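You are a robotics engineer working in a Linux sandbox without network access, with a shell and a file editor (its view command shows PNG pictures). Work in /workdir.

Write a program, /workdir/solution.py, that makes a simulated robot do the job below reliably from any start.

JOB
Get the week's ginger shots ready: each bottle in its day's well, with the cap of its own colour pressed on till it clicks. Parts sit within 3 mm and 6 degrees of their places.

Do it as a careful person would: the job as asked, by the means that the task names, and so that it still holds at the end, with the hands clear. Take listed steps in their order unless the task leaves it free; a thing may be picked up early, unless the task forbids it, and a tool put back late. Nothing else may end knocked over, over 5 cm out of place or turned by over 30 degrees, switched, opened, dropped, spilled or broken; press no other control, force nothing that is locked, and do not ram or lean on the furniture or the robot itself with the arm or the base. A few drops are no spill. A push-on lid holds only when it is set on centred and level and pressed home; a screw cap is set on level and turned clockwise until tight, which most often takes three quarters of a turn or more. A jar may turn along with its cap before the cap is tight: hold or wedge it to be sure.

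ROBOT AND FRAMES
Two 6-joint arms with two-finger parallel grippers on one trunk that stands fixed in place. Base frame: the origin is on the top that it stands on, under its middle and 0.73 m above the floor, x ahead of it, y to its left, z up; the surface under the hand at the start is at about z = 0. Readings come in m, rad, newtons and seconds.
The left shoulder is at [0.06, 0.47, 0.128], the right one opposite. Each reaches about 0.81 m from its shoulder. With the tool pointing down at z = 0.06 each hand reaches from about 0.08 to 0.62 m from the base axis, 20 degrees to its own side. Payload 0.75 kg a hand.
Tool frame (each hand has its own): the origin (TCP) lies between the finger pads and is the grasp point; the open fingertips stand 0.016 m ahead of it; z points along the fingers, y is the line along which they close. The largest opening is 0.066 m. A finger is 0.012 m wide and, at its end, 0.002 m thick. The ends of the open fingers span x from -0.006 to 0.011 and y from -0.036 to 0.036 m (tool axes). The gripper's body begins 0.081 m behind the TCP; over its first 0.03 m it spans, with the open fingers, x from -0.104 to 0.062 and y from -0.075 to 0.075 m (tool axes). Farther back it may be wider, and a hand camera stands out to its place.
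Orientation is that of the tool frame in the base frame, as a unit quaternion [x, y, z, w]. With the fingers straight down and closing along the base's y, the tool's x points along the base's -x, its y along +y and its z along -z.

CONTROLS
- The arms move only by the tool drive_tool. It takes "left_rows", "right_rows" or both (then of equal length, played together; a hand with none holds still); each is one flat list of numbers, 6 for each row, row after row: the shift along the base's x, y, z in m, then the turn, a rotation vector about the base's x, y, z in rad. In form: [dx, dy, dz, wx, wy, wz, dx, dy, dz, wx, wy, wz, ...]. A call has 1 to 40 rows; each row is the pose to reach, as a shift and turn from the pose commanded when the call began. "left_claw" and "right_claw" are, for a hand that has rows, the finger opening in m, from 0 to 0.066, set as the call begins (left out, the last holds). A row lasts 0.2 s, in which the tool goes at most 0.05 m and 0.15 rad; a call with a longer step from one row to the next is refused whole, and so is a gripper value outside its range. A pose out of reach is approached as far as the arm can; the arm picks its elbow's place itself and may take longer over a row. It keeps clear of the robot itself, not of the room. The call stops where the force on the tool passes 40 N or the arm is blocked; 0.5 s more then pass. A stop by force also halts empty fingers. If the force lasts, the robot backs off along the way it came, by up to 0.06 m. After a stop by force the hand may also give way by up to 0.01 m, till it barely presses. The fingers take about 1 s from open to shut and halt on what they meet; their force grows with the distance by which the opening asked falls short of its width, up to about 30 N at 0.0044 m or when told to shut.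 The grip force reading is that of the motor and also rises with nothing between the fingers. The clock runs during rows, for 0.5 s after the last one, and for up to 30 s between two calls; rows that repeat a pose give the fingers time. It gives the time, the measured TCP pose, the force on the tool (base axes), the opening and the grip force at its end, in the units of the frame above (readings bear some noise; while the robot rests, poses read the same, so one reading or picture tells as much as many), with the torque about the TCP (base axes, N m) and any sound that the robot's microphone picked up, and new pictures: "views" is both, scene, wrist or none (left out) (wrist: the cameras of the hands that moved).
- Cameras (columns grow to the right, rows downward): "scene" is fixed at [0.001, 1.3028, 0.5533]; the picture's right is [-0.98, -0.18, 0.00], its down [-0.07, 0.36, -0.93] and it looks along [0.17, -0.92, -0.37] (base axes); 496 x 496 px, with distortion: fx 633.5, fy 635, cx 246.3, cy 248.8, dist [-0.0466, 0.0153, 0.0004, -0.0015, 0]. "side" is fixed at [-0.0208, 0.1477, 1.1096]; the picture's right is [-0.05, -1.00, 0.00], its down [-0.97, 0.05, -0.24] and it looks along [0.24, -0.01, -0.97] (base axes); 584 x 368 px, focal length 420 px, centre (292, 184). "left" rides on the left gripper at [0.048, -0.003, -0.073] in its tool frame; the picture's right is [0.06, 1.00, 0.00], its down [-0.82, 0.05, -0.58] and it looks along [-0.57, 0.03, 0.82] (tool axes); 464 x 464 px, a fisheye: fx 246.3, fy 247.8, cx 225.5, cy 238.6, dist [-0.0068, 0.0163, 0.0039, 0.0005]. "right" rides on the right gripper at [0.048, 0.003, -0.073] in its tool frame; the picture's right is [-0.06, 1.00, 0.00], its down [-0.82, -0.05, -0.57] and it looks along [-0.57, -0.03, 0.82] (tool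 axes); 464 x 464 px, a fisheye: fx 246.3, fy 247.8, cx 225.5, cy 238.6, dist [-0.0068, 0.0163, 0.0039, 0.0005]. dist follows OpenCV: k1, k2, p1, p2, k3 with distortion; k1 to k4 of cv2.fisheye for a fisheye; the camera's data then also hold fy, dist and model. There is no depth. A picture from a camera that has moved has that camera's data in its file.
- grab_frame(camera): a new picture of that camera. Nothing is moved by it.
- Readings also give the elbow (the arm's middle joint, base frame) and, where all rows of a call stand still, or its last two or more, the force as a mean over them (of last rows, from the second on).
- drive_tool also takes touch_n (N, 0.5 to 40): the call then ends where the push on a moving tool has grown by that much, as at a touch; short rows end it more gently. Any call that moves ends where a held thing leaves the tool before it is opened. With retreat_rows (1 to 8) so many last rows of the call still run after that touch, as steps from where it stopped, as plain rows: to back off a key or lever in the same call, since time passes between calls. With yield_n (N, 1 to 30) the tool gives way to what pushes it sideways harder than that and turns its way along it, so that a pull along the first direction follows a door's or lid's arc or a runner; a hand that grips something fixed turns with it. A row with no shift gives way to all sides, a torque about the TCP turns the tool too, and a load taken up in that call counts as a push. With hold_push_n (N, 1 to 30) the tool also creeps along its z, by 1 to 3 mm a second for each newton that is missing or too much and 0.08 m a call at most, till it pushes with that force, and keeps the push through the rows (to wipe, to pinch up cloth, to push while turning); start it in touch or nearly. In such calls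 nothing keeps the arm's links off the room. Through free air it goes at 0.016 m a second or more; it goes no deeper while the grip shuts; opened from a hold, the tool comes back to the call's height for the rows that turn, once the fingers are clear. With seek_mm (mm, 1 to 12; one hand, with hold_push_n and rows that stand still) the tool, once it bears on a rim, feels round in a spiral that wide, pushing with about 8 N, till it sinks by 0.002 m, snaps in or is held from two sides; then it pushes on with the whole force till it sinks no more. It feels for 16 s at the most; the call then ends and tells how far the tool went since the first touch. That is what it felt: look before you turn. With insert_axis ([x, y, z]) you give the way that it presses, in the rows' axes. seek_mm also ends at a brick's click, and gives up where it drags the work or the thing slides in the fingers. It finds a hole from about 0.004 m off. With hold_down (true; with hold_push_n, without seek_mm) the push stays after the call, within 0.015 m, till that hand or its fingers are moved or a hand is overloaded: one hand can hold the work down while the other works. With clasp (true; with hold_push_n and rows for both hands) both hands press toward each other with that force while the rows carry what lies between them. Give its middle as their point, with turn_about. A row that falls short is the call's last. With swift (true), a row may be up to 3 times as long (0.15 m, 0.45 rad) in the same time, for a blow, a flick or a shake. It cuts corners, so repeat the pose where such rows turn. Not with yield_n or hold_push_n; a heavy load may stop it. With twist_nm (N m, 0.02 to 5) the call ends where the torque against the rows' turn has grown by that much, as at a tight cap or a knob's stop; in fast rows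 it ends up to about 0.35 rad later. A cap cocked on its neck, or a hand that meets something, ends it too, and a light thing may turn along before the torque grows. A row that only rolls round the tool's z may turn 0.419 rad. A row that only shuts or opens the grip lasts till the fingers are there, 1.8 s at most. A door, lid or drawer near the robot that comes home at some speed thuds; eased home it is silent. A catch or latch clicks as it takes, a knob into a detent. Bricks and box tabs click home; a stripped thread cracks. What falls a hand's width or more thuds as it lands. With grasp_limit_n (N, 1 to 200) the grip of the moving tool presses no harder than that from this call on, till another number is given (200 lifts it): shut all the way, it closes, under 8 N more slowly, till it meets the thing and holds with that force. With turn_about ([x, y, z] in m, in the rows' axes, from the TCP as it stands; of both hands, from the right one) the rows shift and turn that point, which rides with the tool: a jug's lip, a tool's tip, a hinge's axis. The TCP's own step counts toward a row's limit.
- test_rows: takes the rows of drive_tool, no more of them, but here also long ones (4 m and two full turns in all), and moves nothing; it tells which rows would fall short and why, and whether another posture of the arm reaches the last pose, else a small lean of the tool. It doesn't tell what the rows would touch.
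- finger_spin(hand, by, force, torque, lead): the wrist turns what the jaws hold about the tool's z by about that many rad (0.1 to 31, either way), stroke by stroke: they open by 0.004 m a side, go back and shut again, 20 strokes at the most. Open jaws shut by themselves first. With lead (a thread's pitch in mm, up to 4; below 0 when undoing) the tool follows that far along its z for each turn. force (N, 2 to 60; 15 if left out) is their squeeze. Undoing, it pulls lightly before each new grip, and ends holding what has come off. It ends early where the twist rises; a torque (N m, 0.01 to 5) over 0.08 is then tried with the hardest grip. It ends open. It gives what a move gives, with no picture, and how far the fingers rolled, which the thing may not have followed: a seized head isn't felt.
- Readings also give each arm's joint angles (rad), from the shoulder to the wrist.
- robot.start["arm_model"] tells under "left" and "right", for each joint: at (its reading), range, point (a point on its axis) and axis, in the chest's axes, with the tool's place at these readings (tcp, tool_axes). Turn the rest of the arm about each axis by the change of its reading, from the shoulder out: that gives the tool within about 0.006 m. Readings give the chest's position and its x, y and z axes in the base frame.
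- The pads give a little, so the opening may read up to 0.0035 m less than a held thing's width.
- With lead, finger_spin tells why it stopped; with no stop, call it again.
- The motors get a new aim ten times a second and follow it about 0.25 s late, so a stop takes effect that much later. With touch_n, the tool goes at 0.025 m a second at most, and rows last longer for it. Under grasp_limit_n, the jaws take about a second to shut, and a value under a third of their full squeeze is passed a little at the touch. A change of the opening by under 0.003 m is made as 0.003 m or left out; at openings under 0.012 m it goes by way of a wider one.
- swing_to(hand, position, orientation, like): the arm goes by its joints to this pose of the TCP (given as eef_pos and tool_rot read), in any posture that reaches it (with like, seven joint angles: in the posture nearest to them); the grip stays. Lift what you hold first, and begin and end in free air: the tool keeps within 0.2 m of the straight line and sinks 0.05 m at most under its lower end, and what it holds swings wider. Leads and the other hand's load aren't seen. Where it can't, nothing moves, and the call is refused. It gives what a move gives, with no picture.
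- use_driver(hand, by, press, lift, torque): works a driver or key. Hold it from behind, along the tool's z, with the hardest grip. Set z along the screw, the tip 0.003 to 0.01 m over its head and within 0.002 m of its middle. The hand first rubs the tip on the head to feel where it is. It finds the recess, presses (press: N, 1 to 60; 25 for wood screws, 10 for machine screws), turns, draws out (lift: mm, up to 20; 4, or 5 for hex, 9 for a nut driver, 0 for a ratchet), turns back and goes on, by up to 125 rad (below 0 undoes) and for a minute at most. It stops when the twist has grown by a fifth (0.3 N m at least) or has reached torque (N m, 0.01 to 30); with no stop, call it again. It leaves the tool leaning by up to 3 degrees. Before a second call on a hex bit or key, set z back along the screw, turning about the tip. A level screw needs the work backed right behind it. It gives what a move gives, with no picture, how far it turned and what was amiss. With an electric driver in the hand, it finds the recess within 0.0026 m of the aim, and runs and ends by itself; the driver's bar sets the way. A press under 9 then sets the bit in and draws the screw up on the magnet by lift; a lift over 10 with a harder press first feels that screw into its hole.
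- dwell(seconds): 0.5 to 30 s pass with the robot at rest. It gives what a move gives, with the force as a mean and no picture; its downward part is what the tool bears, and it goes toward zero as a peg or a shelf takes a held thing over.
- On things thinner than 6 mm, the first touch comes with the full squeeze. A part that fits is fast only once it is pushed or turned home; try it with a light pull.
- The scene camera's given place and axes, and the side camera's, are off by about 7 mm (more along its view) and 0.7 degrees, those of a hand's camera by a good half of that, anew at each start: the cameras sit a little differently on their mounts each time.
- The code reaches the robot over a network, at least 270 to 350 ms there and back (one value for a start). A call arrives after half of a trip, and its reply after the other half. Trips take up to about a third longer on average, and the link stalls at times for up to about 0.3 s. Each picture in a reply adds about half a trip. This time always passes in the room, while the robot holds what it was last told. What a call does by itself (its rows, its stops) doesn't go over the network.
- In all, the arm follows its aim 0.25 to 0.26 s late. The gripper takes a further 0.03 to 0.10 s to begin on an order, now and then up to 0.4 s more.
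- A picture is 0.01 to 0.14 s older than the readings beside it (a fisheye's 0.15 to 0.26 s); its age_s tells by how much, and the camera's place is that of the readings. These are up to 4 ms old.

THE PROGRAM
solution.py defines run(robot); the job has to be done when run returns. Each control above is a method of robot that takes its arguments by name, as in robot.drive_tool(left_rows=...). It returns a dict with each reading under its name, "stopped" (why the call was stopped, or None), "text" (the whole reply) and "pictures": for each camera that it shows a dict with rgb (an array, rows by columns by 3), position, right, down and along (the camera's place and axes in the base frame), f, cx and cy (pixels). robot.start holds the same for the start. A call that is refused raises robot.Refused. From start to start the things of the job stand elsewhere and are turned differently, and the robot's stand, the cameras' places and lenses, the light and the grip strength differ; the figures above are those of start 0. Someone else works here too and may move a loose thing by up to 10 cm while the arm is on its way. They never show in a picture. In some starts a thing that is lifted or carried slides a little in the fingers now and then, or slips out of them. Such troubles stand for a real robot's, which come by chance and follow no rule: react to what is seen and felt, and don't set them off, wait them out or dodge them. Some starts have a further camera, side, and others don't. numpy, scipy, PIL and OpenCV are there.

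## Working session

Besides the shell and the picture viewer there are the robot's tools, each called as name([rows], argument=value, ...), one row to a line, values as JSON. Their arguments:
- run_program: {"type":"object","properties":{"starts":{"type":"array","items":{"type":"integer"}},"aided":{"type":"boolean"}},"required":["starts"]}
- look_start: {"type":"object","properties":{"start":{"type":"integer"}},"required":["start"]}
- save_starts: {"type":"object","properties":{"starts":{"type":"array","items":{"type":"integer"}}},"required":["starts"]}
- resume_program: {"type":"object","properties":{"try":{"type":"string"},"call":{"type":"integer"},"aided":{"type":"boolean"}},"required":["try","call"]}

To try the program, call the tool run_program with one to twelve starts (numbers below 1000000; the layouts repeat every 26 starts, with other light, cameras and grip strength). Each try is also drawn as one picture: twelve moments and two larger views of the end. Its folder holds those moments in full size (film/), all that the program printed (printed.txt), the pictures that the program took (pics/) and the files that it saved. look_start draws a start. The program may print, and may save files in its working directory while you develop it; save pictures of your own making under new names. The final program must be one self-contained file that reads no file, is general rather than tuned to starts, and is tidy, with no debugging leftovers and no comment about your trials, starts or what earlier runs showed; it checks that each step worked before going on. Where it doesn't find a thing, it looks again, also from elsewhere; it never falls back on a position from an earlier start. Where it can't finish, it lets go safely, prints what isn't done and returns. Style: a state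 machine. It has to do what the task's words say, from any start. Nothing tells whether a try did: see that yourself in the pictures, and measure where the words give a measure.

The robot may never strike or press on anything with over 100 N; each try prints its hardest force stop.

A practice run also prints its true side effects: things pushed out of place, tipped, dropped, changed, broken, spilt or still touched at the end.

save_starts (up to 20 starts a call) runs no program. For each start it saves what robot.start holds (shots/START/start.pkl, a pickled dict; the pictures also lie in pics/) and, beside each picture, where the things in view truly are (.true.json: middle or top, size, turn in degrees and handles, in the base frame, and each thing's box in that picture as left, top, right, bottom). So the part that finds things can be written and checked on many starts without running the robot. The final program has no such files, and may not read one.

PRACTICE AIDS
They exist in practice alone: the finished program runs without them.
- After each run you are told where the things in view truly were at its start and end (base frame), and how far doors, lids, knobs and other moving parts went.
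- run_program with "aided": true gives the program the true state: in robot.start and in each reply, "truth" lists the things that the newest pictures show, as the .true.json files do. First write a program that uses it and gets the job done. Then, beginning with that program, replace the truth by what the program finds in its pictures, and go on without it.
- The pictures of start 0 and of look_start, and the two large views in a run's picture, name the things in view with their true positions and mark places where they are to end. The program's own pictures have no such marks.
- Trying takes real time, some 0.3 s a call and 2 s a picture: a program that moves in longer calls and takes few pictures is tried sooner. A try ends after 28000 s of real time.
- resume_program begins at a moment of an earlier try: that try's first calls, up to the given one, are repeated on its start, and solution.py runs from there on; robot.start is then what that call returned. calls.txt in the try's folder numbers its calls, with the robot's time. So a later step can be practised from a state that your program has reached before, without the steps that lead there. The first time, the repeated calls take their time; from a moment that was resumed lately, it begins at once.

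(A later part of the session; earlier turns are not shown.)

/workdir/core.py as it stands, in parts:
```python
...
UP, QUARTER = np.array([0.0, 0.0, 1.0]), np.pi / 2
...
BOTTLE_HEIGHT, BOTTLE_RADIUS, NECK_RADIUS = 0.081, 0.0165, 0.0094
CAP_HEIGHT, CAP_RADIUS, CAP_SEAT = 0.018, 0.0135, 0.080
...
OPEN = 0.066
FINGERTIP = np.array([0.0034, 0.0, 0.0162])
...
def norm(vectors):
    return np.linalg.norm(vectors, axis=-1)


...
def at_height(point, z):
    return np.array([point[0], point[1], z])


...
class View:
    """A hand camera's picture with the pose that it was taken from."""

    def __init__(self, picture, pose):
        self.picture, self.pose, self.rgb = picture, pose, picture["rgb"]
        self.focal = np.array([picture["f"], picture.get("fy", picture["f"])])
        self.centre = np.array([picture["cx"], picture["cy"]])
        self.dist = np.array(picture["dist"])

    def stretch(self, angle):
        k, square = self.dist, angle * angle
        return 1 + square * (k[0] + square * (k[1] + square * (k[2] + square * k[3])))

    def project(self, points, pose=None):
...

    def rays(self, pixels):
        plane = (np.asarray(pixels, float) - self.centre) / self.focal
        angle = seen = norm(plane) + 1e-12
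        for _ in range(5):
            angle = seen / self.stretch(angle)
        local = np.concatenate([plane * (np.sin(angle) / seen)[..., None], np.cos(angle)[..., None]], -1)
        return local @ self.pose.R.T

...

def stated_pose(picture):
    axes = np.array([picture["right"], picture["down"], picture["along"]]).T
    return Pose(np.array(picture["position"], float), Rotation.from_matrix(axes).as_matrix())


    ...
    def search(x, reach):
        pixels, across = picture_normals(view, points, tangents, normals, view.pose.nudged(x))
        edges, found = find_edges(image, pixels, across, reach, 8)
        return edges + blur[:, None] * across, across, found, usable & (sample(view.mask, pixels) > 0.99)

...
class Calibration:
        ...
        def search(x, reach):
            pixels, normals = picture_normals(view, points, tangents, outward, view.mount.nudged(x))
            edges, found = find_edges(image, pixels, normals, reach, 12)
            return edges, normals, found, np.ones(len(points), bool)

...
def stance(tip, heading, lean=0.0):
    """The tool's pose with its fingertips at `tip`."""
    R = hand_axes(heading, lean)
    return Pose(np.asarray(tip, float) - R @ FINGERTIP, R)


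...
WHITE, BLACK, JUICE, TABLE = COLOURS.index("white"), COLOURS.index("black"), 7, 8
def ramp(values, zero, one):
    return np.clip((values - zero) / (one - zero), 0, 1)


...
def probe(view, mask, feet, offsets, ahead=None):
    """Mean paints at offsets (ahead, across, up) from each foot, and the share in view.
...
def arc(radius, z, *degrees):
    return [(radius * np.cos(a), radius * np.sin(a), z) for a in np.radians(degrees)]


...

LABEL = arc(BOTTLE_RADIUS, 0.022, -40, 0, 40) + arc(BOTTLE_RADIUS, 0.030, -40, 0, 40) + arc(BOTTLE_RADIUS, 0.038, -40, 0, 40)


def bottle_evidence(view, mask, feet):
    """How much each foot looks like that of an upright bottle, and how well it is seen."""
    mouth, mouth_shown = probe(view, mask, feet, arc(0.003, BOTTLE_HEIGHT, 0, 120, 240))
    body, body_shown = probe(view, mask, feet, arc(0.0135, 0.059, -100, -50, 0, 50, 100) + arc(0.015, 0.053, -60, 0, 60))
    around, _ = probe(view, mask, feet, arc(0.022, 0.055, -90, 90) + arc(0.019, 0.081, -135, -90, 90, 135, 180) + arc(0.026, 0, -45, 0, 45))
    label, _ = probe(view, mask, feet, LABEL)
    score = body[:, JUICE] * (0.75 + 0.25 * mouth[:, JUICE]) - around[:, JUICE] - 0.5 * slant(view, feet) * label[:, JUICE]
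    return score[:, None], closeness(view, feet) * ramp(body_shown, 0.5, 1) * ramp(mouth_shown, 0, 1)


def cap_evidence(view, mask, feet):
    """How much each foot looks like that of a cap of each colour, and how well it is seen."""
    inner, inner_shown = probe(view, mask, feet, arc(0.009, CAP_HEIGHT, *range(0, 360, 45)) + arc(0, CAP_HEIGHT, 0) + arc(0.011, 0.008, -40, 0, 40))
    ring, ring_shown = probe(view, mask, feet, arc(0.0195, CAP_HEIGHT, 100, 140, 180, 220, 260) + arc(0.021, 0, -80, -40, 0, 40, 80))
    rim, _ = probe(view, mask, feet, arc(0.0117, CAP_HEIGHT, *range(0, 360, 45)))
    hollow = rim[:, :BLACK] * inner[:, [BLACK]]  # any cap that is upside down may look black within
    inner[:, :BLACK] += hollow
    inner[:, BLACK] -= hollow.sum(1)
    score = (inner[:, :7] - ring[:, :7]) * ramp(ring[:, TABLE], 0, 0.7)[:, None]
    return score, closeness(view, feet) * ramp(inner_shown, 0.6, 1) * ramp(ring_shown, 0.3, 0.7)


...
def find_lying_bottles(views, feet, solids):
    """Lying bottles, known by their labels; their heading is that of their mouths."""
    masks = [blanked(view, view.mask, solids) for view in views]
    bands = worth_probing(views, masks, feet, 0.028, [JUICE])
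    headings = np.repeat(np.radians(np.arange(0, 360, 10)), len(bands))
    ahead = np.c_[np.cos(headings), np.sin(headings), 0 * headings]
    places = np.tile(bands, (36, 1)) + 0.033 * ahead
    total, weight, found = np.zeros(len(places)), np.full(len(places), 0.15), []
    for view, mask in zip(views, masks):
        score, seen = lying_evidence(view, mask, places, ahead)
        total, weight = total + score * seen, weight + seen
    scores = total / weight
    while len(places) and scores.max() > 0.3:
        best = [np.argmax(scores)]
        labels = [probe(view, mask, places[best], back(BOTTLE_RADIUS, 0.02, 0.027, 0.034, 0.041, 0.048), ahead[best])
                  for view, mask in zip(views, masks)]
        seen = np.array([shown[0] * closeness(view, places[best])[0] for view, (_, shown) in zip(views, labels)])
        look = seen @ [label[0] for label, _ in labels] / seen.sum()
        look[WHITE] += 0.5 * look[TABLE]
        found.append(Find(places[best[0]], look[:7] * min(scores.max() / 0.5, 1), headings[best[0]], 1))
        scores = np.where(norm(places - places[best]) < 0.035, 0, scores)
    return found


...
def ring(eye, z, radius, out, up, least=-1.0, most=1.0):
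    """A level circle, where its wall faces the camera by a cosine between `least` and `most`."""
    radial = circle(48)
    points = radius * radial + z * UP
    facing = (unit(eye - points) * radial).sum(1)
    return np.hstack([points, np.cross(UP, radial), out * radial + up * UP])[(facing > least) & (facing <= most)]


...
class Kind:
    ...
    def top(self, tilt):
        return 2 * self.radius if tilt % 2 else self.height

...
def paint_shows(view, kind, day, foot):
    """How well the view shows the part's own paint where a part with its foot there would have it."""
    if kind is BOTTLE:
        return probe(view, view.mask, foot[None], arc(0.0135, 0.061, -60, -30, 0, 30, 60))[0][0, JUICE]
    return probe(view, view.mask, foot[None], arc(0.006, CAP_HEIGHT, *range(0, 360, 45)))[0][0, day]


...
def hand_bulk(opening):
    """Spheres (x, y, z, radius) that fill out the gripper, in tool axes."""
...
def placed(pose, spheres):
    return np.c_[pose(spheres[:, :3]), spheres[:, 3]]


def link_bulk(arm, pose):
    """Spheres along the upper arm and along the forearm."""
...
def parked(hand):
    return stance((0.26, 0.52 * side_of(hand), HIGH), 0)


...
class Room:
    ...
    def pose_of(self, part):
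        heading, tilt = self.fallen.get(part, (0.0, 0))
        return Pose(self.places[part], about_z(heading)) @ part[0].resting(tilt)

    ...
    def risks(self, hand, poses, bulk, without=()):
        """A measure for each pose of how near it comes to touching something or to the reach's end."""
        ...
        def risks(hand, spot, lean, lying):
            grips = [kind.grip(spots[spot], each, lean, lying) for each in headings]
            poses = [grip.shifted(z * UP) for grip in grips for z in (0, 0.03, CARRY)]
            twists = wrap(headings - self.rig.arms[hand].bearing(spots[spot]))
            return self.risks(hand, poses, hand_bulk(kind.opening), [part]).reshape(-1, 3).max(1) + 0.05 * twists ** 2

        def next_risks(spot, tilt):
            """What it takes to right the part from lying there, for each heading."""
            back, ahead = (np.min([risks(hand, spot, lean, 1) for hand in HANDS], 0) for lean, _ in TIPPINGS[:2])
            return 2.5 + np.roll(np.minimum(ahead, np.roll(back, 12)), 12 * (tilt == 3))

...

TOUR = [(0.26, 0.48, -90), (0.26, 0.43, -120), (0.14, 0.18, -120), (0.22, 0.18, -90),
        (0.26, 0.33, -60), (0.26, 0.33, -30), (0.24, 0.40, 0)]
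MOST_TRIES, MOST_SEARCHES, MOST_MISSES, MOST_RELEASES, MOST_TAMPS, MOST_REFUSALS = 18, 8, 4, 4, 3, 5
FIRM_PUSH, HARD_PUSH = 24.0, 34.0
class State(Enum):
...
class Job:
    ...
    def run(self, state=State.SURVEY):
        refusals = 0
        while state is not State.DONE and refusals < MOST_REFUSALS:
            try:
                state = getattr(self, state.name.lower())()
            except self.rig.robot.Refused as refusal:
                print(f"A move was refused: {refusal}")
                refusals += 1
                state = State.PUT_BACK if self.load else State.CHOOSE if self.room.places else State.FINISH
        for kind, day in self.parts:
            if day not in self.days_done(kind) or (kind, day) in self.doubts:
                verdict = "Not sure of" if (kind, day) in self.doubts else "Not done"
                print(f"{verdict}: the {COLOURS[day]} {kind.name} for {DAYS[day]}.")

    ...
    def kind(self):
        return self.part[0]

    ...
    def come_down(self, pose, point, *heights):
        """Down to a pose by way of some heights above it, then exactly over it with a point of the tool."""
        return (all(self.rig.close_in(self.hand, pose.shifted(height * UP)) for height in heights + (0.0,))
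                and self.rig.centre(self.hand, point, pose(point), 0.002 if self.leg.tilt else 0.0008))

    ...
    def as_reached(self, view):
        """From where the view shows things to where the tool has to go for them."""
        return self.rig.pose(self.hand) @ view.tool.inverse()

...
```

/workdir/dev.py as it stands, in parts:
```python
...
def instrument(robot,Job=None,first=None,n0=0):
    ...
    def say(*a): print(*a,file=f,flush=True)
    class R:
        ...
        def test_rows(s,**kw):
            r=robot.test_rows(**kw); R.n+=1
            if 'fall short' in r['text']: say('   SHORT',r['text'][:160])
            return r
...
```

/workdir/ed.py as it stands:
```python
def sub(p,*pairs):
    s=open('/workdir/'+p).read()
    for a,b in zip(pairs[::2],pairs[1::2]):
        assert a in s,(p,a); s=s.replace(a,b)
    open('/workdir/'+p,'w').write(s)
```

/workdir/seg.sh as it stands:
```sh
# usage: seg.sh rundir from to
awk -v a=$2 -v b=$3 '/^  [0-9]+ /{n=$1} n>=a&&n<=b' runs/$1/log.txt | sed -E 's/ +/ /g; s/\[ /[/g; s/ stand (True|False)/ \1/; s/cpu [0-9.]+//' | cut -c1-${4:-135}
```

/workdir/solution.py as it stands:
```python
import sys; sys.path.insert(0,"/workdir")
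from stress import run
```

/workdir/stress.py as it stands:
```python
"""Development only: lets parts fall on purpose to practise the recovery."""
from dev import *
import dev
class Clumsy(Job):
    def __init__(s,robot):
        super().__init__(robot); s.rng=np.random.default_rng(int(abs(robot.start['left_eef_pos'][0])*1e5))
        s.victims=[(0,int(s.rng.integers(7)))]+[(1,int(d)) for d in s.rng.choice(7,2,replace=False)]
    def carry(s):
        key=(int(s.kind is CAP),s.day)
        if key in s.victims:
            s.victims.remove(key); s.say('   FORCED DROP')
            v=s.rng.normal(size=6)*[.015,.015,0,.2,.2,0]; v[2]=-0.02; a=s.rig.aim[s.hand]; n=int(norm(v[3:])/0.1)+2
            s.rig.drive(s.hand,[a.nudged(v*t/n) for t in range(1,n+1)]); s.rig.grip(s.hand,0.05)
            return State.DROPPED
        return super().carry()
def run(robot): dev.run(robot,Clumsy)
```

```bash
cd /workdir && sed -i 's/        if fit < 0.55:\n            return False/X/' src/f_eyes.py && PYTHONPATH=. python -c "
from ed import sub
sub('src/f_eyes.py','if fit < 0.55:','if fit < 0.62:')" && sh build.sh && for a in "027_start115 796 812" "027_start116 366 382" "027_start116 1278 1294"; do sh seg.sh $a 95 | grep -v ">>"; echo; done; python - <<'EOF'
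import re,glob,numpy as np
# final gap of LOWER for caps that were then pressed
for f in sorted(glob.glob('runs/027*/log.txt')):
    out=[];last=None
    for l in open(f):
        m=re.match(r'  \d+ . n\d+ foot \[(.*?)\]',l)
        if m: last=float(m[1].split()[2])
        if l.startswith('<< PRESS'): out.append(round(last-80,1))
    print(f[14:17],out)
EOF
```

```text
 797 r n2 foot [291.2 -185.7 100.3] F [2 2 0] op 26 tilt [-0.4 0.1] 
 798 r n1 foot [291.1 -185.9 100.2] F [2 2 1] op 26 tilt [-0.4 0.2] PIC
 fit cap 0.84 d [0. 0.1 -0.2] [0. -0.2] at [290.9 -186.1 99.8] tool [2.2 0. 20.6] True
 800 r n2 foot [291.4 -187.9 97.1] F [-2 -3 0] op 26 tilt [0. 0.2] 
 802 r n2 foot [292.1 -186.8 96.9] F [-1 -1 0] op 26 tilt [-0. 0.] 
 804 r n2 foot [291.1 -186.1 97.1] F [-2 -1 -1] op 26 tilt [0.2 -0.2] 
<< LOWER  ([0.292, -0.187, 0.107], 2)
 806 r n3 foot [292.9 -184.5 92. ] F [0 2 2] op 26 tilt [-0.3 -0.3] 
 808 r n3 foot [292.7 -184.5 90.3] F [0 -2 13] op 26 tilt [-0.4 -0.4] 
 810 r n2 foot [292.7 -184.5 90.4] F [-3 -3 2] op 26 tilt [-0.1 -0.7] 
 812 r n3 foot [292. -187.4 92.7] F [1 -3 -4] op 26 tilt [0.3 0.5] 
<< RETRY  ([0.293, -0.188, 0.103], 2)

 367 r n2 foot [278.3 44.5 104.4] F [-1 -2 -2] op 26 tilt [-0.4 -0.3] 
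 368 r n1 foot [278.3 45. 104.7] F [0 0 -3] op 26 tilt [-0.5 -0.4] PIC
 fit cap 0.71 d [-0.5 0.2 0.3] [-0. -0.] at [277.9 44.4 104.8] tool [5.3 0.4 21.8] True
 fit cap 0.81 d [-0.8 0.1 0.9] [0. -3.6] at [277.9 44.2 105.4] tool [5.5 0.3 21.1] True
 370 r n2 foot [278.2 48.5 102.6] F [0 0 2] op 26 tilt [-0.4 -1.2] 
 372 r n2 foot [276.5 42.5 96.5] F [-3 -6 -1] op 26 tilt [0.2 0.9] 
 374 r n2 foot [278.3 45.8 97.2] F [-4 -8 -2] op 26 tilt [-0.3 -0. ] 
<< LOWER  ([0.277, 0.044, 0.106], 1)
 376 r n3 foot [278.5 48.6 95.6] F [0 2 3] op 26 tilt [-0.2 -0.8] 
 378 r n3 foot [278.5 48. 93.4] F [3 7 10] op 26 tilt [-0.2 -0.9] 
 380 r n3 foot [278.9 47.7 93.6] F [2 6 12] op 26 tilt [-0.5 -1.1] 
 382 r n3 foot [279.2 48.6 93.8] F [-1 -3 -1] op 26 tilt [-0.6 -1.3] 
<< RETRY  ([0.278, 0.046, 0.102], 1)

 1278 r n2 foot [281.5 -49.5 98.5] F [0 2 2] op 26 tilt [-0.1 -0.6] 
 1280 r n2 foot [281.4 -49.7 98.2] F [1 1 2] op 26 tilt [-0. -0.4] 
 1282 r n2 foot [282.2 -51.4 96.6] F [3 4 2] op 26 tilt [-0.3 -0.2] 
 1284 r n2 foot [282.1 -51.5 96.4] F [0 -1 1] op 26 tilt [-0.3 -0.2] 
 1286 r n2 foot [283. -50.2 96.3] F [1 0 0] op 26 tilt [-0.5 -0.5] 
<< LOWER  ([0.281, -0.052, 0.105], 0)
 1288 r n3 foot [281.3 -49.7 92.1] F [-1 -3 0] op 26 tilt [-0. -0.2] 
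 1290 r n3 foot [282.7 -48.2 91.5] F [0 -1 10] op 26 tilt [-0.2 -0.5] 
 1292 r n3 foot [283.2 -47.6 90.1] F [2 2 14] op 26 tilt [-0.3 -0.8] 
 1294 r n3 foot [282.4 -48.2 90.1] F [0 -3 -1] op 26 tilt [-0.2 -0.6] 
<< RETRY  ([0.281, -0.05, 0.1], 5)

115 [0.5, 0.5, -0.4, 2.9, 0.4, 0.5, 0.4]
116 [1.1, 0.8, 1.1, 0.7, 1.3, 0.3, 4.4]
117 [0.6, 0.9, 0.5, 0.3, 0.9, 0.0, 0.5]
118 [0.0, 0.7, 0.7, -0.3, 1.5, 1.0, 0.9]
119 [0.0, 0.8, 0.5, 0.6, -0.8, 0.5, 0.9]
120 [3.2, 0.0, 1.8, 2.4, 0.8, 0.6, 0.6]
```

```bash
cd /workdir && cat > /tmp/p9.py <<'EOF'
from ed import sub
sub('src/d_see.py','''for label, _ in labels] / seen.sum()''','''for label, _ in labels] / (seen.sum() + 0.02)''')
sub('src/g_job.py','''                state = State.PUT_BACK if self.load else State.CHOOSE if self.room.places else State.FINISH
''','''                if self.load:
                    state = State.PUT_BACK if refusals < MOST_REFUSALS - 2 else State.SET_DOWN
                else:
                    state = State.CHOOSE if self.room.places and refusals < MOST_REFUSALS - 1 else State.FINISH
''')
EOF
PYTHONPATH=. python /tmp/p9.py && sh build.sh && python - <<'EOF'
import ast,re,collections
s=open('core.py').read(); t=ast.parse(s); words=collections.Counter(re.findall(r'\w+',s))
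names=set()
for n in ast.walk(t):
    if isinstance(n,(ast.FunctionDef,ast.ClassDef)): names.add(n.name)
    elif isinstance(n,ast.Name) and isinstance(n.ctx,ast.Store): names.add(n.id)
    elif isinstance(n,ast.Attribute) and isinstance(n.ctx,ast.Store): names.add(n.attr)
    elif isinstance(n,ast.alias): names.add(n.name)
print('once:',[n for n in names if words[n]<2 and n.upper() not in words])
for f in ast.walk(t):
    if isinstance(f,ast.FunctionDef):
        st={n.id for n in ast.walk(f) if isinstance(n,ast.Name) and isinstance(n.ctx,ast.Store)}|{a.arg for a in f.args.args}
        ld={n.id for n in ast.walk(f) if isinstance(n,ast.Name) and isinstance(n.ctx,ast.Load)}
        u=st-ld-{'_','self'}
        if u: print(f.name,u)
L=s.split('\n'); print(len(L),'long:',[(i+1,len(l)) for i,l in enumerate(L) if len(l)>125])
print([l.strip()[:80] for l in L if re.search(r'print\(|open\(|truth|trial|earlier|pickle',l)])
EOF
sed -n 8,75p src/g_job.py | head -5; grep -n "view\.\(mask\|mount\|tool\|balanced\|paints\|shows_stand\) *=" core.py | cut -c1-90
```

```text
once: ['__call__', 'numpy', 'on_level', '__matmul__']
2081 long: [(813, 140), (821, 148), (822, 133), (985, 126), (1296, 129), (1310, 132), (1391, 126), (1761, 135), (1819, 128), (1862, 130), (1866, 129)]
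['print(f"A move was refused: {refusal}")', 'print(f"{verdict}: the {COLOURS[day]} {kind.name} for {DAYS[day]}.")']
FIRM_PUSH, HARD_PUSH = 24.0, 34.0


class State(Enum):
    SURVEY = auto()
466:        view.mount = shot.stated.nudged(self.x[self.mount(shot.hand)])
467:        view.mask = hand_mask(view, view.mount, shot.opening)
1443:        view.mask = blanked(view, view.mask, robot_solids(self.rig.arms, shot.poses, 
1447:        view.balanced = balance(view, self.table[hand])
1448:        view.paints = paints(view.balanced)
1487:        mask, view.mask = view.mask, blanked(view, view.mask, hiding)
1488:        view.shows_stand = self.learn(shot, view)
1489:        view.mask = mask
1490:        view.tool = view.pose @ view.mount.inverse()
```

```bash
cd /workdir && for n in 813 821 822 985 1296 1310 1391 1761 1819 1862 1866; do sed -n ${n}p core.py; done; grep -n -A4 "def on_level" src/a_base.py; sed -n '/^def stand_template/,/^def match_stand/p' src/b_cal.py | head -40
```

```text
    around, _ = probe(view, mask, feet, arc(0.022, 0.055, -90, 90) + arc(0.019, 0.081, -135, -90, 90, 135, 180) + arc(0.026, 0, -45, 0, 45))
    inner, inner_shown = probe(view, mask, feet, arc(0.009, CAP_HEIGHT, *range(0, 360, 45)) + arc(0, CAP_HEIGHT, 0) + arc(0.011, 0.008, -40, 0, 40))
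    ring, ring_shown = probe(view, mask, feet, arc(0.0195, CAP_HEIGHT, 100, 140, 180, 220, 260) + arc(0.021, 0, -80, -40, 0, 40, 80))
    rims = [ring(eye, z, CAP_RADIUS, -1, 0, most=0) if (eye[2] - z) * out > 0 else ring(eye, z, CAP_RADIUS, -1, -out, least=0)
            far_arm = np.concatenate([*link_bulk(self.rig.arms[idle], parked(idle)), placed(parked(idle), hand_bulk(OPEN))[::3]])
        poses = [stance(at_height(foot, z), arm.bearing(foot) + twist, lean) for lean in LEANS for twist in TWISTS for z in heights]
                ends = risks(hand, spot, lean - tip * QUARTER, end_tilt % 2) + (next_risks(spot, end_tilt) if end_tilt else 0)
            for twist, lean, z in ((0, 0, 0.2), (1.4, 0, 0.15), (0.3, 0.4, 0.16), (-1.4, 0, 0.15), (-0.6, 0.35, 0.2), (-2.4, 0, 0.17)):
        return norm(self.room.places[self.part] - self.last_seen) < 0.015 and self.room.pose_of(self.part).R[:, 2] @ axis > 0.98
        if not self.come_down(stance(at_height(place, self.kind.top(leg.tilt) + 0.012), leg.heading, leg.lean), FINGERTIP, 0.015):
        return self.as_reached(view) @ rest if fit > 0.55 and (leg.tilt or paint_shows(view, *self.part, rest.p) > 0.3) else None
204:    def on_level(self, pixels, z):
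205-        rays = self.rays(pixels)
206-        return self.pose.p + rays * ((z - self.pose.p[2]) / np.minimum(rays[..., 2], -1e-3))[..., None]
207-
208-
def stand_template(cell):
    """The stand from above in rough colours."""
    x, y = stand_grid(cell)
    template = np.zeros(x.shape + (3,), np.float32) + np.float32([0.85, 0.72, 0.55])
    template[(abs(x) < STAND_HALF[0]) & (abs(y) < STAND_HALF[1])] = 0.85
    tags = [(0.85, 0.1, 0.1), (0.95, 0.45, 0.05), (0.9, 0.9, 0.9), (0.15, 0.55, 0.15),
            (0.15, 0.35, 0.75), (0.45, 0.15, 0.65), (0.15, 0.15, 0.15)]
    for day, colour in enumerate(tags):
        along = x - well_centre(day, 0)[0]
        template[np.hypot(along, y - WELL_Y) < WELL_RADIUS] = 0.3
        template[(abs(along) < TAG_HALF[0]) & (abs(y - TAG_Y) < TAG_HALF[1])] = colour
    return smooth(template)


def contrast_features(rgb):
    """Brightness and two colour contrasts; the colours count for more."""
    r, g, b = np.moveaxis(np.log(np.maximum(rgb, 0) + 0.15), -1, 0)
    return np.stack([(r + g + b) / 3, 1.2 * (r - g), 1.2 * (g - b)], -1).astype(np.float32)


def hidden_by(eye, points, cylinders):
    """Which points lie behind upright cylinders (x, y, bottom, top, radius) as seen from the eye."""
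    hidden = np.zeros(points.shape[:-1], bool)
    way = points - eye
    for x, y, bottom, top, radius in cylinders:
        first, last = (np.clip((z - eye[2]) / np.minimum(way[..., 2], -1e-6), 0, 1) for z in (top, bottom))
        to_axis = np.array([x, y]) - eye[:2]
        nearest = np.clip(way[..., :2] @ to_axis / ((way[..., :2] ** 2).sum(-1) + 1e-12), first, last)
        hidden |= (last > first) & (norm(nearest[..., None] * way[..., :2] - to_axis) < radius)
    return hidden


def match_stand(view, guess, distance, angles, cylinders=(), cell=0.003):
```

```bash
cd /workdir && grep -n "\.rays(" src/*.py; cat > /tmp/p10.py <<'EOF'
from ed import sub
s=open('src/a_base.py').read()
a=s.index('\n    def rays('); b=s.index('\n\ndef stated_pose')
open('src/a_base.py','w').write(s[:a]+s[b:])
sub('src/a_base.py','''    """A hand camera's picture with the pose that it was taken from."""

    def __init__(self, picture, pose):
        self.picture, self.pose, self.rgb = picture, pose, picture["rgb"]
''','''    """A hand camera's picture with the pose that it was taken from, and what is worked out from it."""

    def __init__(self, picture, pose):
        self.pose, self.rgb = pose, picture["rgb"]
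        self.mount = self.tool = None       # the camera's pose on the tool, and the tool's pose
        self.mask = None                    # 1 where the picture shows the room
        self.balanced = self.paints = None  # its colours with the light taken out, and their names
        self.shows_stand = False
''')
sub('src/d_see.py',
'''    body, body_shown = probe(view, mask, feet, arc(0.0135, 0.059, -100, -50, 0, 50, 100) + arc(0.015, 0.053, -60, 0, 60))
    around, _ = probe(view, mask, feet, arc(0.022, 0.055, -90, 90) + arc(0.019, 0.081, -135, -90, 90, 135, 180) + arc(0.026, 0, -45, 0, 45))
''','''    body, body_shown = probe(view, mask, feet, BOTTLE_BODY)
    around, _ = probe(view, mask, feet, AROUND_BOTTLE)
''',
'''LABEL = arc(BOTTLE_RADIUS, 0.022, -40, 0, 40) + arc(BOTTLE_RADIUS, 0.030, -40, 0, 40) + arc(BOTTLE_RADIUS, 0.038, -40, 0, 40)
''','''LABEL = [point for z in (0.022, 0.030, 0.038) for point in arc(BOTTLE_RADIUS, z, -40, 0, 40)]
BOTTLE_BODY = arc(0.0135, 0.059, -100, -50, 0, 50, 100) + arc(0.015, 0.053, -60, 0, 60)
AROUND_BOTTLE = arc(0.022, 0.055, -90, 90) + arc(0.019, 0.081, -135, -90, 90, 135, 180) + arc(0.026, 0, -45, 0, 45)
CAP_BODY = arc(0.009, CAP_HEIGHT, *range(0, 360, 45)) + arc(0, CAP_HEIGHT, 0) + arc(0.011, 0.008, -40, 0, 40)
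AROUND_CAP = arc(0.0195, CAP_HEIGHT, 100, 140, 180, 220, 260) + arc(0.021, 0, -80, -40, 0, 40, 80)
''',
'''probe(view, mask, feet, arc(0.009, CAP_HEIGHT, *range(0, 360, 45)) + arc(0, CAP_HEIGHT, 0) + arc(0.011, 0.008, -40, 0, 40))''','probe(view, mask, feet, CAP_BODY)',
'''    ring, ring_shown = probe(view, mask, feet, arc(0.0195, CAP_HEIGHT, 100, 140, 180, 220, 260) + arc(0.021, 0, -80, -40, 0, 40, 80))''','    around, around_shown = probe(view, mask, feet, AROUND_CAP)',
'''(inner[:, :7] - ring[:, :7]) * ramp(ring[:, TABLE]''','''(inner[:, :7] - around[:, :7]) * ramp(around[:, TABLE]''','ramp(ring_shown,','ramp(around_shown,')
sub('src/d_shape.py','''most=0) if (eye[2] - z) * out > 0 else ring(eye, z, CAP_RADIUS, -1, -out, least=0)
            for z''','''most=0) if (eye[2] - z) * out > 0
            else ring(eye, z, CAP_RADIUS, -1, -out, least=0) for z''')
sub('src/e_room.py','''            far_arm = np.concatenate([*link_bulk(self.rig.arms[idle], parked(idle)), placed(parked(idle), hand_bulk(OPEN))[::3]])
''','''            far_hand = placed(parked(idle), hand_bulk(OPEN))[::3]
            far_arm = np.concatenate([*link_bulk(self.rig.arms[idle], parked(idle)), far_hand])
''',
'''twist, lean) for lean in LEANS for twist in TWISTS for z in heights]''','''twist, lean)
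                 for lean in LEANS for twist in TWISTS for z in heights]''',
'''                ends = risks(hand, spot, lean - tip * QUARTER, end_tilt % 2) + (next_risks(spot, end_tilt) if end_tilt else 0)
''','''                ends = risks(hand, spot, lean - tip * QUARTER, end_tilt % 2)
                ends = ends + next_risks(spot, end_tilt) if end_tilt else ends
''')
sub('src/g_job.py','''in ((0, 0, 0.2), (1.4, 0, 0.15), (0.3, 0.4, 0.16), (-1.4, 0, 0.15), (-0.6, 0.35, 0.2), (-2.4, 0, 0.17)):''','in STAND_VIEWS:',
'''TOUR = [(0.26, 0.48''','''# The left hand's outlooks over the table (x, y, heading in degrees) and over the stand (twist, lean, z).
TOUR = [(0.26, 0.48''',
'''MOST_TRIES, MOST_S''','''STAND_VIEWS = [(0, 0, 0.2), (1.4, 0, 0.15), (0.3, 0.4, 0.16), (-1.4, 0, 0.15), (-0.6, 0.35, 0.2), (-2.4, 0, 0.17)]
MOST_TRIES, MOST_S''',
'''        return norm(self.room.places[self.part] - self.last_seen) < 0.015 and self.room.pose_of(self.part).R[:, 2] @ axis > 0.98''',
'''        moved = norm(self.room.places[self.part] - self.last_seen)
        return moved < 0.015 and self.room.pose_of(self.part).R[:, 2] @ axis > 0.98''',
'''        if not self.come_down(stance(at_height(place, self.kind.top(leg.tilt) + 0.012), leg.heading, leg.lean), FINGERTIP, 0.015):''',
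'''        above = stance(at_height(place, self.kind.top(leg.tilt) + 0.012), leg.heading, leg.lean)
        if not self.come_down(above, FINGERTIP, 0.015):''',
'''        return self.as_reached(view) @ rest if fit > 0.55 and (leg.tilt or paint_shows(view, *self.part, rest.p) > 0.3) else None''',
'''        seen = fit > 0.55 and (leg.tilt or paint_shows(view, *self.part, rest.p) > 0.3)
        return self.as_reached(view) @ rest if seen else None''')
EOF
PYTHONPATH=. python /tmp/p10.py && sh build.sh && grep -n "view.picture" core.py; python t16.py runs/026_start107 | tail -3 && cp core.py solution.py && rm -rf src_v4 && cp -r src src_v4
```

```text
src/a_base.py:205:        rays = self.rays(pixels)
orange 411 (0, 2) None [-0.28 -0.19]
orange 463 (15, 1) (196, 1) [0.04 0.04]
orange 513 None (360, 2) [0.27 0.13]
```

run_program(starts=[200,201,202,203,204,205])

```text
start 200: the program ran to its end; ended at 1528 s after 1386 calls; force stops 0; side effects: none; picture: runs/028_start200/film.png
truly, at the start (base frame, m): marble shot stand middle [0.272, 0.067, 0.018], turned -89.0 degrees; red shot bottle middle [0.228, 0.537, 0.041], turned -157.0 degrees; orange shot bottle middle [0.169, 0.082, 0.041], turned 45.0 degrees; white shot bottle middle [0.37, 0.099, 0.041], turned 113.0 degrees; green shot bottle middle [0.398, 0.362, 0.041], turned -23.0 degrees; blue shot bottle middle [0.447, 0.273, 0.041], turned 157.0 degrees; purple shot bottle middle [0.093, 0.15, 0.041], turned -16.0 degrees; black shot bottle middle [0.37, 0.27, 0.041], turned -48.0 degrees; red bottle cap middle [0.068, -0.17, 0.009], turned 92.0 degrees; orange bottle cap middle [0.416, -0.401, 0.009], turned 21.0 degrees; white bottle cap middle [0.125, -0.332, 0.009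], turned 9.0 degrees; green bottle cap middle [0.116, -0.021, 0.009], turned 142.0 degrees; blue bottle cap middle [0.271, -0.159, 0.009], turned 78.0 degrees; purple bottle cap middle [0.265, -0.318, 0.009], turned 99.0 degrees; black bottle cap middle [0.395, -0.017, 0.009], turned 99.0 degrees; leaflet middle [0.622, 0.081, 0.133], turned -97.0 degrees
truly, at the end (base frame, m): marble shot stand middle [0.272, 0.067, 0.018], turned -89.0 degrees; red shot bottle middle [0.282, 0.21, 0.053], turned 132.0 degrees; orange shot bottle middle [0.283, 0.163, 0.053], turned 64.0 degrees; white shot bottle middle [0.283, 0.115, 0.053], turned 104.0 degrees; green shot bottle middle [0.283, 0.066, 0.053], turned -65.0 degrees; blue shot bottle middle [0.284, 0.019, 0.053], turned 150.0 degrees; purple shot bottle middle [0.284, -0.029, 0.053], turned 3.0 degrees; black shot bottle middle [0.285, -0.078, 0.053], turned -14.0 degrees; red bottle cap middle [0.282, 0.21, 0.089], turned -138.0 degrees; orange bottle cap middle [0.283, 0.163, 0.089], turned 85.0 degrees; white bottle cap middle [0.283, 0.115, 0.089], turned 18.0 degrees; green bottle cap middle [0.283, 0.066, 0.089], turned 140.0 degrees; blue bottle cap middle [0.284, 0.019, 0.089], turned 68.0 degrees; purple bottle cap middle [0.284, -0.029, 0.089], turned 139.0 degrees; black bottle cap middle [0.285, -0.078, 0.089], turned 120.0 degrees; lid middle [0.64, -0.48, 0.107], turned -78.0 degrees

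start 201: the program ran to its end; ended at 1364 s after 1096 calls; force stops 0; side effects: none; picture: runs/028_start201/film.png
truly, at the start (base frame, m): marble shot stand middle [0.249, -0.112, 0.018], turned 96.0 degrees; red shot bottle middle [0.4, 0.118, 0.041], turned -26.0 degrees; orange shot bottle middle [0.347, 0.263, 0.041], turned 95.0 degrees; white shot bottle middle [0.39, -0.027, 0.041], turned 165.0 degrees; green shot bottle middle [0.285, 0.402, 0.041], turned -146.0 degrees; blue shot bottle middle [0.106, 0.301, 0.041], turned 21.0 degrees; purple shot bottle middle [0.131, 0.118, 0.041], turned -13.0 degrees; black shot bottle middle [0.445, 0.288, 0.041], turned -129.0 degrees; red bottle cap middle [0.343, -0.425, 0.009], turned 97.0 degrees; orange bottle cap middle [0.232, -0.362, 0.009], turned -115.0 degrees; white bottle cap middle [0.004, -0.306, 0.009], turned 40.0 degrees; green bottle cap middle [0.421, -0.131, 0.009], turned 131.0 degrees; blue bottle cap middle [0.369, -0.121, 0.009], turned 170.0 degrees; purple bottle cap middle [0.363, -0.201, 0.009], turned -14.0 degrees; black bottle cap middle [0.399, -0.456, 0.009], turned 13.0 degrees; leaflet middle [0.602, -0.068, 0.133], turned -89.0 degrees
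truly, at the end (base frame, m): marble shot stand middle [0.249, -0.112, 0.018], turned 96.0 degrees; red shot bottle middle [0.255, -0.257, 0.053], turned -68.0 degrees; orange shot bottle middle [0.25, -0.208, 0.053], turned 35.0 degrees; white shot bottle middle [0.244, -0.16, 0.053], turned 171.0 degrees; green shot bottle middle [0.238, -0.112, 0.053], turned 129.0 degrees; blue shot bottle middle [0.233, -0.064, 0.053], turned -31.0 degrees; purple shot bottle middle [0.229, -0.018, 0.053], turned -6.0 degrees; black shot bottle middle [0.223, 0.031, 0.053], turned -173.0 degrees; red bottle cap middle [0.255, -0.257, 0.089], turned 135.0 degrees; orange bottle cap middle [0.25, -0.208, 0.089], turned -63.0 degrees; white bottle cap middle [0.244, -0.16, 0.089], turned 138.0 degrees; green bottle cap middle [0.238, -0.112, 0.089], turned 61.0 degrees; blue bottle cap middle [0.233, -0.064, 0.089], turned -157.0 degrees; purple bottle cap middle [0.229, -0.018, 0.089], turned 30.0 degrees; black bottle cap middle [0.223, 0.031, 0.089], turned -172.0 degrees; lid middle [0.64, -0.53, 0.107], turned -78.0 degrees

start 202: the program ran to its end; ended at 1570 s after 1402 calls; force stops 2, the hardest at 41 N; side effects: none; picture: runs/028_start202/film.png
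truly, at the start (base frame, m): marble shot stand middle [0.202, 0.053, 0.018], turned -92.0 degrees; red shot bottle middle [0.292, 0.546, 0.041], turned 157.0 degrees; orange shot bottle middle [0.13, 0.329, 0.041], turned 106.0 degrees; white shot bottle middle [0.398, 0.182, 0.041], turned -128.0 degrees; green shot bottle middle [0.281, 0.304, 0.041], turned -15.0 degrees; blue shot bottle middle [0.322, 0.365, 0.041], turned -173.0 degrees; purple shot bottle middle [0.249, 0.438, 0.041], turned 82.0 degrees; black shot bottle middle [0.364, 0.437, 0.041], turned 85.0 degrees; red bottle cap middle [0.254, -0.427, 0.009], turned 156.0 degrees; orange bottle cap middle [0.365, -0.24, 0.009], turned 127.0 degrees; white bottle cap middle [0.249, -0.32, 0.009], turned 60.0 degrees; green bottle cap middle [0.35, 0.081, 0.009], turned 170.0 degrees; blue bottle cap middle [0.201, -0.42, 0.009], turned -122.0 degrees; purple bottle cap middle [0.428, -0.206, 0.009], turned -29.0 degrees; black bottle cap middle [0.115, -0.193, 0.009], turned -63.0 degrees; leaflet middle [0.586, 0.062, 0.133], turned -90.0 degrees
truly, at the end (base frame, m): marble shot stand middle [0.203, 0.053, 0.018], turned -92.0 degrees; red shot bottle middle [0.218, 0.196, 0.053], turned 77.0 degrees; orange shot bottle middle [0.217, 0.148, 0.053], turned 60.0 degrees; white shot bottle middle [0.215, 0.101, 0.053], turned -139.0 degrees; green shot bottle middle [0.214, 0.052, 0.053], turned -8.0 degrees; blue shot bottle middle [0.212, 0.005, 0.053], turned 136.0 degrees; purple shot bottle middle [0.211, -0.044, 0.053], turned 18.0 degrees; black shot bottle middle [0.209, -0.092, 0.053], turned 168.0 degrees; red bottle cap middle [0.218, 0.196, 0.089], turned -136.0 degrees; orange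 bottle cap middle [0.217, 0.148, 0.089], turned 131.0 degrees; white bottle cap middle [0.215, 0.101, 0.089], turned 112.0 degrees; green bottle cap middle [0.214, 0.052, 0.089], turned -88.0 degrees; blue bottle cap middle [0.212, 0.005, 0.089], turned -175.0 degrees; purple bottle cap middle [0.211, -0.044, 0.089], turned 38.0 degrees; black bottle cap middle [0.209, -0.092, 0.089], turned -73.0 degrees; lid middle [0.64, -0.48, 0.107], turned -78.0 degrees
Not sure of: the green cap for THU.

start 203: the program ran to its end; ended at 1509 s after 1303 calls; force stops 3, the hardest at 46 N; side effects: none; picture: runs/028_start203/film.png
truly, at the start (base frame, m): marble shot stand middle [0.255, -0.079, 0.018], turned -89.0 degrees; red shot bottle middle [0.258, 0.285, 0.041], turned 24.0 degrees; orange shot bottle middle [0.381, 0.076, 0.041], turned -30.0 degrees; white shot bottle middle [0.406, -0.041, 0.041], turned -83.0 degrees; green shot bottle middle [0.359, 0.184, 0.041], turned -162.0 degrees; blue shot bottle middle [0.043, 0.128, 0.041], turned 24.0 degrees; purple shot bottle middle [0.478, 0.385, 0.041], turned 48.0 degrees; black shot bottle middle [0.205, 0.158, 0.041], turned 38.0 degrees; red bottle cap middle [0.292, -0.445, 0.009], turned -78.0 degrees; orange bottle cap middle [0.298, -0.334, 0.009], turned -53.0 degrees; white bottle cap middle [0.151, -0.103, 0.009], turned -71.0 degrees; green bottle cap middle [0.389, -0.522, 0.009], turned 134.0 degrees; blue bottle cap middle [0.225, -0.418, 0.009], turned -160.0 degrees; purple bottle cap middle [0.444, -0.435, 0.009], turned -55.0 degrees; black bottle cap middle [0.205, -0.319, 0.009], turned 117.0 degrees; leaflet middle [0.622, -0.009, 0.133], turned -89.0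 degrees
truly, at the end (base frame, m): marble shot stand middle [0.255, -0.079, 0.018], turned -89.0 degrees; red shot bottle middle [0.265, 0.065, 0.053], turned 4.0 degrees; orange shot bottle middle [0.264, 0.018, 0.053], turned 27.0 degrees; white shot bottle middle [0.265, -0.029, 0.053], turned -69.0 degrees; green shot bottle middle [0.266, -0.078, 0.053], turned -143.0 degrees; blue shot bottle middle [0.267, -0.127, 0.053], turned 75.0 degrees; purple shot bottle middle [0.267, -0.174, 0.053], turned 25.0 degrees; black shot bottle middle [0.267, -0.222, 0.053], turned 68.0 degrees; red bottle cap middle [0.265, 0.065, 0.089], turned 15.0 degrees; orange bottle cap middle [0.264, 0.018, 0.089], turned -22.0 degrees; white bottle cap middle [0.265, -0.029, 0.089], turned -37.0 degrees; green bottle cap middle [0.266, -0.078, 0.089], turned -140.0 degrees; blue bottle cap middle [0.267, -0.127, 0.089], turned -90.0 degrees; purple bottle cap middle [0.267, -0.174, 0.089], turned 10.0 degrees; black bottle cap middle [0.267, -0.222, 0.089], turned 138.0 degrees; lid middle [0.64, -0.58, 0.107], turned -78.0 degrees
Not sure of: the orange cap for TUE.

start 204: the program ran to its end; ended at 1354 s after 1170 calls; force stops 0; side effects: none; picture: runs/028_start204/film.png
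truly, at the start (base frame, m): marble shot stand middle [0.258, -0.049, 0.018], turned -89.0 degrees; red shot bottle middle [0.123, 0.288, 0.041], turned -119.0 degrees; orange shot bottle middle [0.359, 0.184, 0.041], turned -167.0 degrees; white shot bottle middle [0.394, 0.007, 0.041], turned 96.0 degrees; green shot bottle middle [0.25, 0.247, 0.041], turned 121.0 degrees; blue shot bottle middle [0.146, -0.01, 0.041], turned -73.0 degrees; purple shot bottle middle [0.369, 0.099, 0.041], turned -152.0 degrees; black shot bottle middle [0.137, 0.165, 0.041], turned 59.0 degrees; red bottle cap middle [0.227, -0.265, 0.009], turned -70.0 degrees; orange bottle cap middle [0.325, -0.277, 0.009], turned 120.0 degrees; white bottle cap middle [0.435, -0.065, 0.009], turned 165.0 degrees; green bottle cap middle [0.031, -0.221, 0.009], turned -109.0 degrees; blue bottle cap middle [0.242, -0.352, 0.009], turned -113.0 degrees; purple bottle cap middle [0.368, -0.524, 0.009], turned 96.0 degrees; black bottle cap middle [0.268, -0.41, 0.009], turned -59.0 degrees; leaflet middle [0.598, -0.114, 0.133], turned -91.0 degrees
truly, at the end (base frame, m): marble shot stand middle [0.258, -0.049, 0.018], turned -89.0 degrees; red shot bottle middle [0.267, 0.096, 0.053], turned -110.0 degrees; orange shot bottle middle [0.268, 0.048, 0.053], turned 174.0 degrees; white shot bottle middle [0.268, 0.0, 0.053], turned 42.0 degrees; green shot bottle middle [0.27, -0.048, 0.053], turned 102.0 degrees; blue shot bottle middle [0.27, -0.097, 0.053], turned -138.0 degrees; purple shot bottle middle [0.272, -0.145, 0.053], turned -118.0 degrees; black shot bottle middle [0.272, -0.192, 0.053], turned -50.0 degrees; red bottle cap middle [0.267, 0.096, 0.089], turned -35.0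 degrees; orange bottle cap middle [0.268, 0.048, 0.089], turned -177.0 degrees; white bottle cap middle [0.268, 0.0, 0.089], turned -177.0 degrees; green bottle cap middle [0.27, -0.048, 0.089], turned -127.0 degrees; blue bottle cap middle [0.27, -0.097, 0.089], turned -129.0 degrees; purple bottle cap middle [0.272, -0.145, 0.089], turned 178.0 degrees; black bottle cap middle [0.272, -0.192, 0.089], turned -21.0 degrees; lid middle [0.64, -0.58, 0.107], turned -78.0 degrees

start 205: the program ran to its end; ended at 1186 s after 1064 calls; force stops 0; side effects: none; picture: runs/028_start205/film.png
truly, at the start (base frame, m): marble shot stand middle [0.145, 0.115, 0.018], turned -102.0 degrees; red shot bottle middle [0.308, 0.419, 0.041], turned -153.0 degrees; orange shot bottle middle [0.407, 0.145, 0.041], turned -106.0 degrees; white shot bottle middle [0.293, 0.491, 0.041], turned -69.0 degrees; green shot bottle middle [0.147, 0.356, 0.041], turned -105.0 degrees; blue shot bottle middle [0.375, 0.353, 0.041], turned 25.0 degrees; purple shot bottle middle [0.215, 0.391, 0.041], turned -55.0 degrees; black shot bottle middle [0.334, 0.014, 0.041], turned -174.0 degrees; red bottle cap middle [0.289, -0.384, 0.009], turned 79.0 degrees; orange bottle cap middle [0.281, -0.157, 0.009], turned -114.0 degrees; white bottle cap middle [0.258, 0.128, 0.009], turned 31.0 degrees; green bottle cap middle [0.444, 0.036, 0.009], turned -164.0 degrees; blue bottle cap middle [0.278, -0.298, 0.009], turned 163.0 degrees; purple bottle cap middle [0.292, -0.211, 0.009], turned 67.0 degrees; black bottle cap middle [0.35, -0.137, 0.009], turned -68.0 degrees; leaflet middle [0.601, 0.002, 0.133], turned -96.0 degrees
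truly, at the end (base frame, m): marble shot stand middle [0.145, 0.115, 0.018], turned -102.0 degrees; red shot bottle middle [0.185, 0.254, 0.053], turned 175.0 degrees; orange shot bottle middle [0.175, 0.208, 0.053], turned -147.0 degrees; white shot bottle middle [0.165, 0.159, 0.053], turned -144.0 degrees; green shot bottle middle [0.155, 0.113, 0.053], turned -128.0 degrees; blue shot bottle middle [0.146, 0.067, 0.053], turned -32.0 degrees; purple shot bottle middle [0.137, 0.018, 0.053], turned -106.0 degrees; black shot bottle middle [0.126, -0.028, 0.053], turned 163.0 degrees; red bottle cap middle [0.185, 0.254, 0.089], turned 117.0 degrees; orange bottle cap middle [0.175, 0.208, 0.089], turned -114.0 degrees; white bottle cap middle [0.165, 0.159, 0.089], turned 20.0 degrees; green bottle cap middle [0.155, 0.113, 0.089], turned 155.0 degrees; blue bottle cap middle [0.146, 0.067, 0.089], turned -127.0 degrees; purple bottle cap middle [0.137, 0.018, 0.089], turned 84.0 degrees; black bottle cap middle [0.126, -0.028, 0.089], turned -36.0 degrees; lid middle [0.64, -0.48, 0.107], turned -78.0 degrees
```

```bash
cd /workdir && PYTHONPATH=. python - <<'EOF'
from ed import sub
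sub('dev.py',"""            if 'fall short' in r['text']""","""            if r.get('heard') or 'snap' in r['text'] or 'click' in r['text']: say('   TEST HEARD',r.get('heard'),r['text'][:200]); notes.append(f'{R.n} TESTHEARD')
            if 'fall short' in r['text']""")
EOF
printf 'import sys; sys.path.insert(0,"/workdir")\nfrom dev import run\n' > solution.py; ls runs/028_start202; grep -h -i "heard\|snap" runs/028_start202/*.txt | head -3; grep -h "snap" runs/027_start115/log.txt | head -2 | cut -c1-200
```

```text
calls.txt
film
film.png
pics
printed.txt
solution.py
  303 r n2 foot [315.3  54.   79. ] F [-4 -7 14] op 26 tilt [-0.2 -0.7]  snap 
  496 r n2 foot [301.1 -89.6  79.5] F [-1  0 17] op 26 tilt [-0.4 -0.6]  snap 
```

run_program(starts=[202,203], aided=true)

```text
start 202: the program ran to its end; ended at 1408 s after 1241 calls; force stops 0; side effects: none; picture: runs/029_start202/film.png
truly, at the start (base frame, m): marble shot stand middle [0.202, 0.053, 0.018], turned -92.0 degrees; red shot bottle middle [0.292, 0.546, 0.041], turned 157.0 degrees; orange shot bottle middle [0.13, 0.329, 0.041], turned 106.0 degrees; white shot bottle middle [0.398, 0.182, 0.041], turned -128.0 degrees; green shot bottle middle [0.281, 0.304, 0.041], turned -15.0 degrees; blue shot bottle middle [0.322, 0.365, 0.041], turned -173.0 degrees; purple shot bottle middle [0.249, 0.438, 0.041], turned 82.0 degrees; black shot bottle middle [0.364, 0.437, 0.041], turned 85.0 degrees; red bottle cap middle [0.254, -0.427, 0.009], turned 156.0 degrees; orange bottle cap middle [0.365, -0.24, 0.009], turned 127.0 degrees; white bottle cap middle [0.249, -0.32, 0.009], turned 60.0 degrees; green bottle cap middle [0.35, 0.081, 0.009], turned 170.0 degrees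; blue bottle cap middle [0.201, -0.42, 0.009], turned -122.0 degrees; purple bottle cap middle [0.428, -0.206, 0.009], turned -29.0 degrees; black bottle cap middle [0.115, -0.193, 0.009], turned -63.0 degrees; leaflet middle [0.586, 0.062, 0.133], turned -90.0 degrees
truly, at the end (base frame, m): marble shot stand middle [0.203, 0.053, 0.018], turned -92.0 degrees; red shot bottle middle [0.218, 0.196, 0.053], turned 79.0 degrees; orange shot bottle middle [0.217, 0.147, 0.053], turned 105.0 degrees; white shot bottle middle [0.215, 0.099, 0.053], turned -142.0 degrees; green shot bottle middle [0.214, 0.052, 0.053], turned -47.0 degrees; blue shot bottle middle [0.212, 0.005, 0.053], turned 137.0 degrees; purple shot bottle middle [0.21, -0.043, 0.053], turned 18.0 degrees; black shot bottle middle [0.209, -0.092, 0.053], turned -93.0 degrees; red bottle cap middle [0.218, 0.196, 0.089], turned -140.0 degrees; orange bottle cap middle [0.217, 0.147, 0.089], turned 132.0 degrees; white bottle cap middle [0.215, 0.099, 0.089], turned 116.0 degrees; green bottle cap middle [0.214, 0.052, 0.089], turned 164.0 degrees; blue bottle cap middle [0.212, 0.005, 0.089], turned -174.0 degrees; purple bottle cap middle [0.21, -0.043, 0.089], turned 36.0 degrees; black bottle cap middle [0.209, -0.092, 0.089], turned -78.0 degrees; lid middle [0.64, -0.48, 0.107], turned -78.0 degrees
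clicks 7 | 318 lower>RETRY b3 ; 427 approach>CHOOSE c3 ; 437 grasp>BACK_OFF c3 ; 445 approach>CHOOSE c3

start 203: the program ran to its end; ended at 1493 s after 1284 calls; force stops 2, the hardest at 42 N; side effects: none; picture: runs/029_start203/film.png
truly, at the start (base frame, m): marble shot stand middle [0.255, -0.079, 0.018], turned -89.0 degrees; red shot bottle middle [0.258, 0.285, 0.041], turned 24.0 degrees; orange shot bottle middle [0.381, 0.076, 0.041], turned -30.0 degrees; white shot bottle middle [0.406, -0.041, 0.041], turned -83.0 degrees; green shot bottle middle [0.359, 0.184, 0.041], turned -162.0 degrees; blue shot bottle middle [0.043, 0.128, 0.041], turned 24.0 degrees; purple shot bottle middle [0.478, 0.385, 0.041], turned 48.0 degrees; black shot bottle middle [0.205, 0.158, 0.041], turned 38.0 degrees; red bottle cap middle [0.292, -0.445, 0.009], turned -78.0 degrees; orange bottle cap middle [0.298, -0.334, 0.009], turned -53.0 degrees; white bottle cap middle [0.151, -0.103, 0.009], turned -71.0 degrees; green bottle cap middle [0.389, -0.522, 0.009], turned 134.0 degrees; blue bottle cap middle [0.225, -0.418, 0.009], turned -160.0 degrees; purple bottle cap middle [0.444, -0.435, 0.009], turned -55.0 degrees; black bottle cap middle [0.205, -0.319, 0.009], turned 117.0 degrees; leaflet middle [0.622, -0.009, 0.133], turned -89.0 degrees
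truly, at the end (base frame, m): marble shot stand middle [0.255, -0.079, 0.018], turned -89.0 degrees; red shot bottle middle [0.265, 0.065, 0.053], turned 4.0 degrees; orange shot bottle middle [0.265, 0.017, 0.053], turned 29.0 degrees; white shot bottle middle [0.266, -0.03, 0.053], turned -68.0 degrees; green shot bottle middle [0.265, -0.078, 0.053], turned -128.0 degrees; blue shot bottle middle [0.267, -0.127, 0.053], turned -76.0 degrees; purple shot bottle middle [0.267, -0.174, 0.053], turned 57.0 degrees; black shot bottle middle [0.268, -0.222, 0.053], turned 83.0 degrees; red bottle cap middle [0.265, 0.065, 0.089], turned 15.0 degrees; orange bottle cap middle [0.265, 0.017, 0.089], turned -15.0 degrees; white bottle cap middle [0.266, -0.03, 0.089], turned -17.0 degrees; green bottle cap middle [0.265, -0.078, 0.089], turned -140.0 degrees; blue bottle cap middle [0.267, -0.127, 0.089], turned -89.0 degrees; purple bottle cap middle [0.267, -0.174, 0.089], turned 10.0 degrees; black bottle cap middle [0.268, -0.222, 0.089], turned 137.0 degrees; lid middle [0.64, -0.58, 0.107], turned -78.0 degrees
Not sure of: the white cap for WED.
clicks 6 | 396 check>TAMP c2 ; 430 (right hand): the force on the tool passed its limit at 40 N (the reading  ; 435 tamp>CHECK c2 ; 436 check>TAMP c2 ; 468 (right hand): the force on the tool passed its limit at 42 N (the reading  ; 473 tamp>CHECK c2 ; 474 check>TAMP c2 ; 507 tamp>CHECK c2 ; 747 CLINGS
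```

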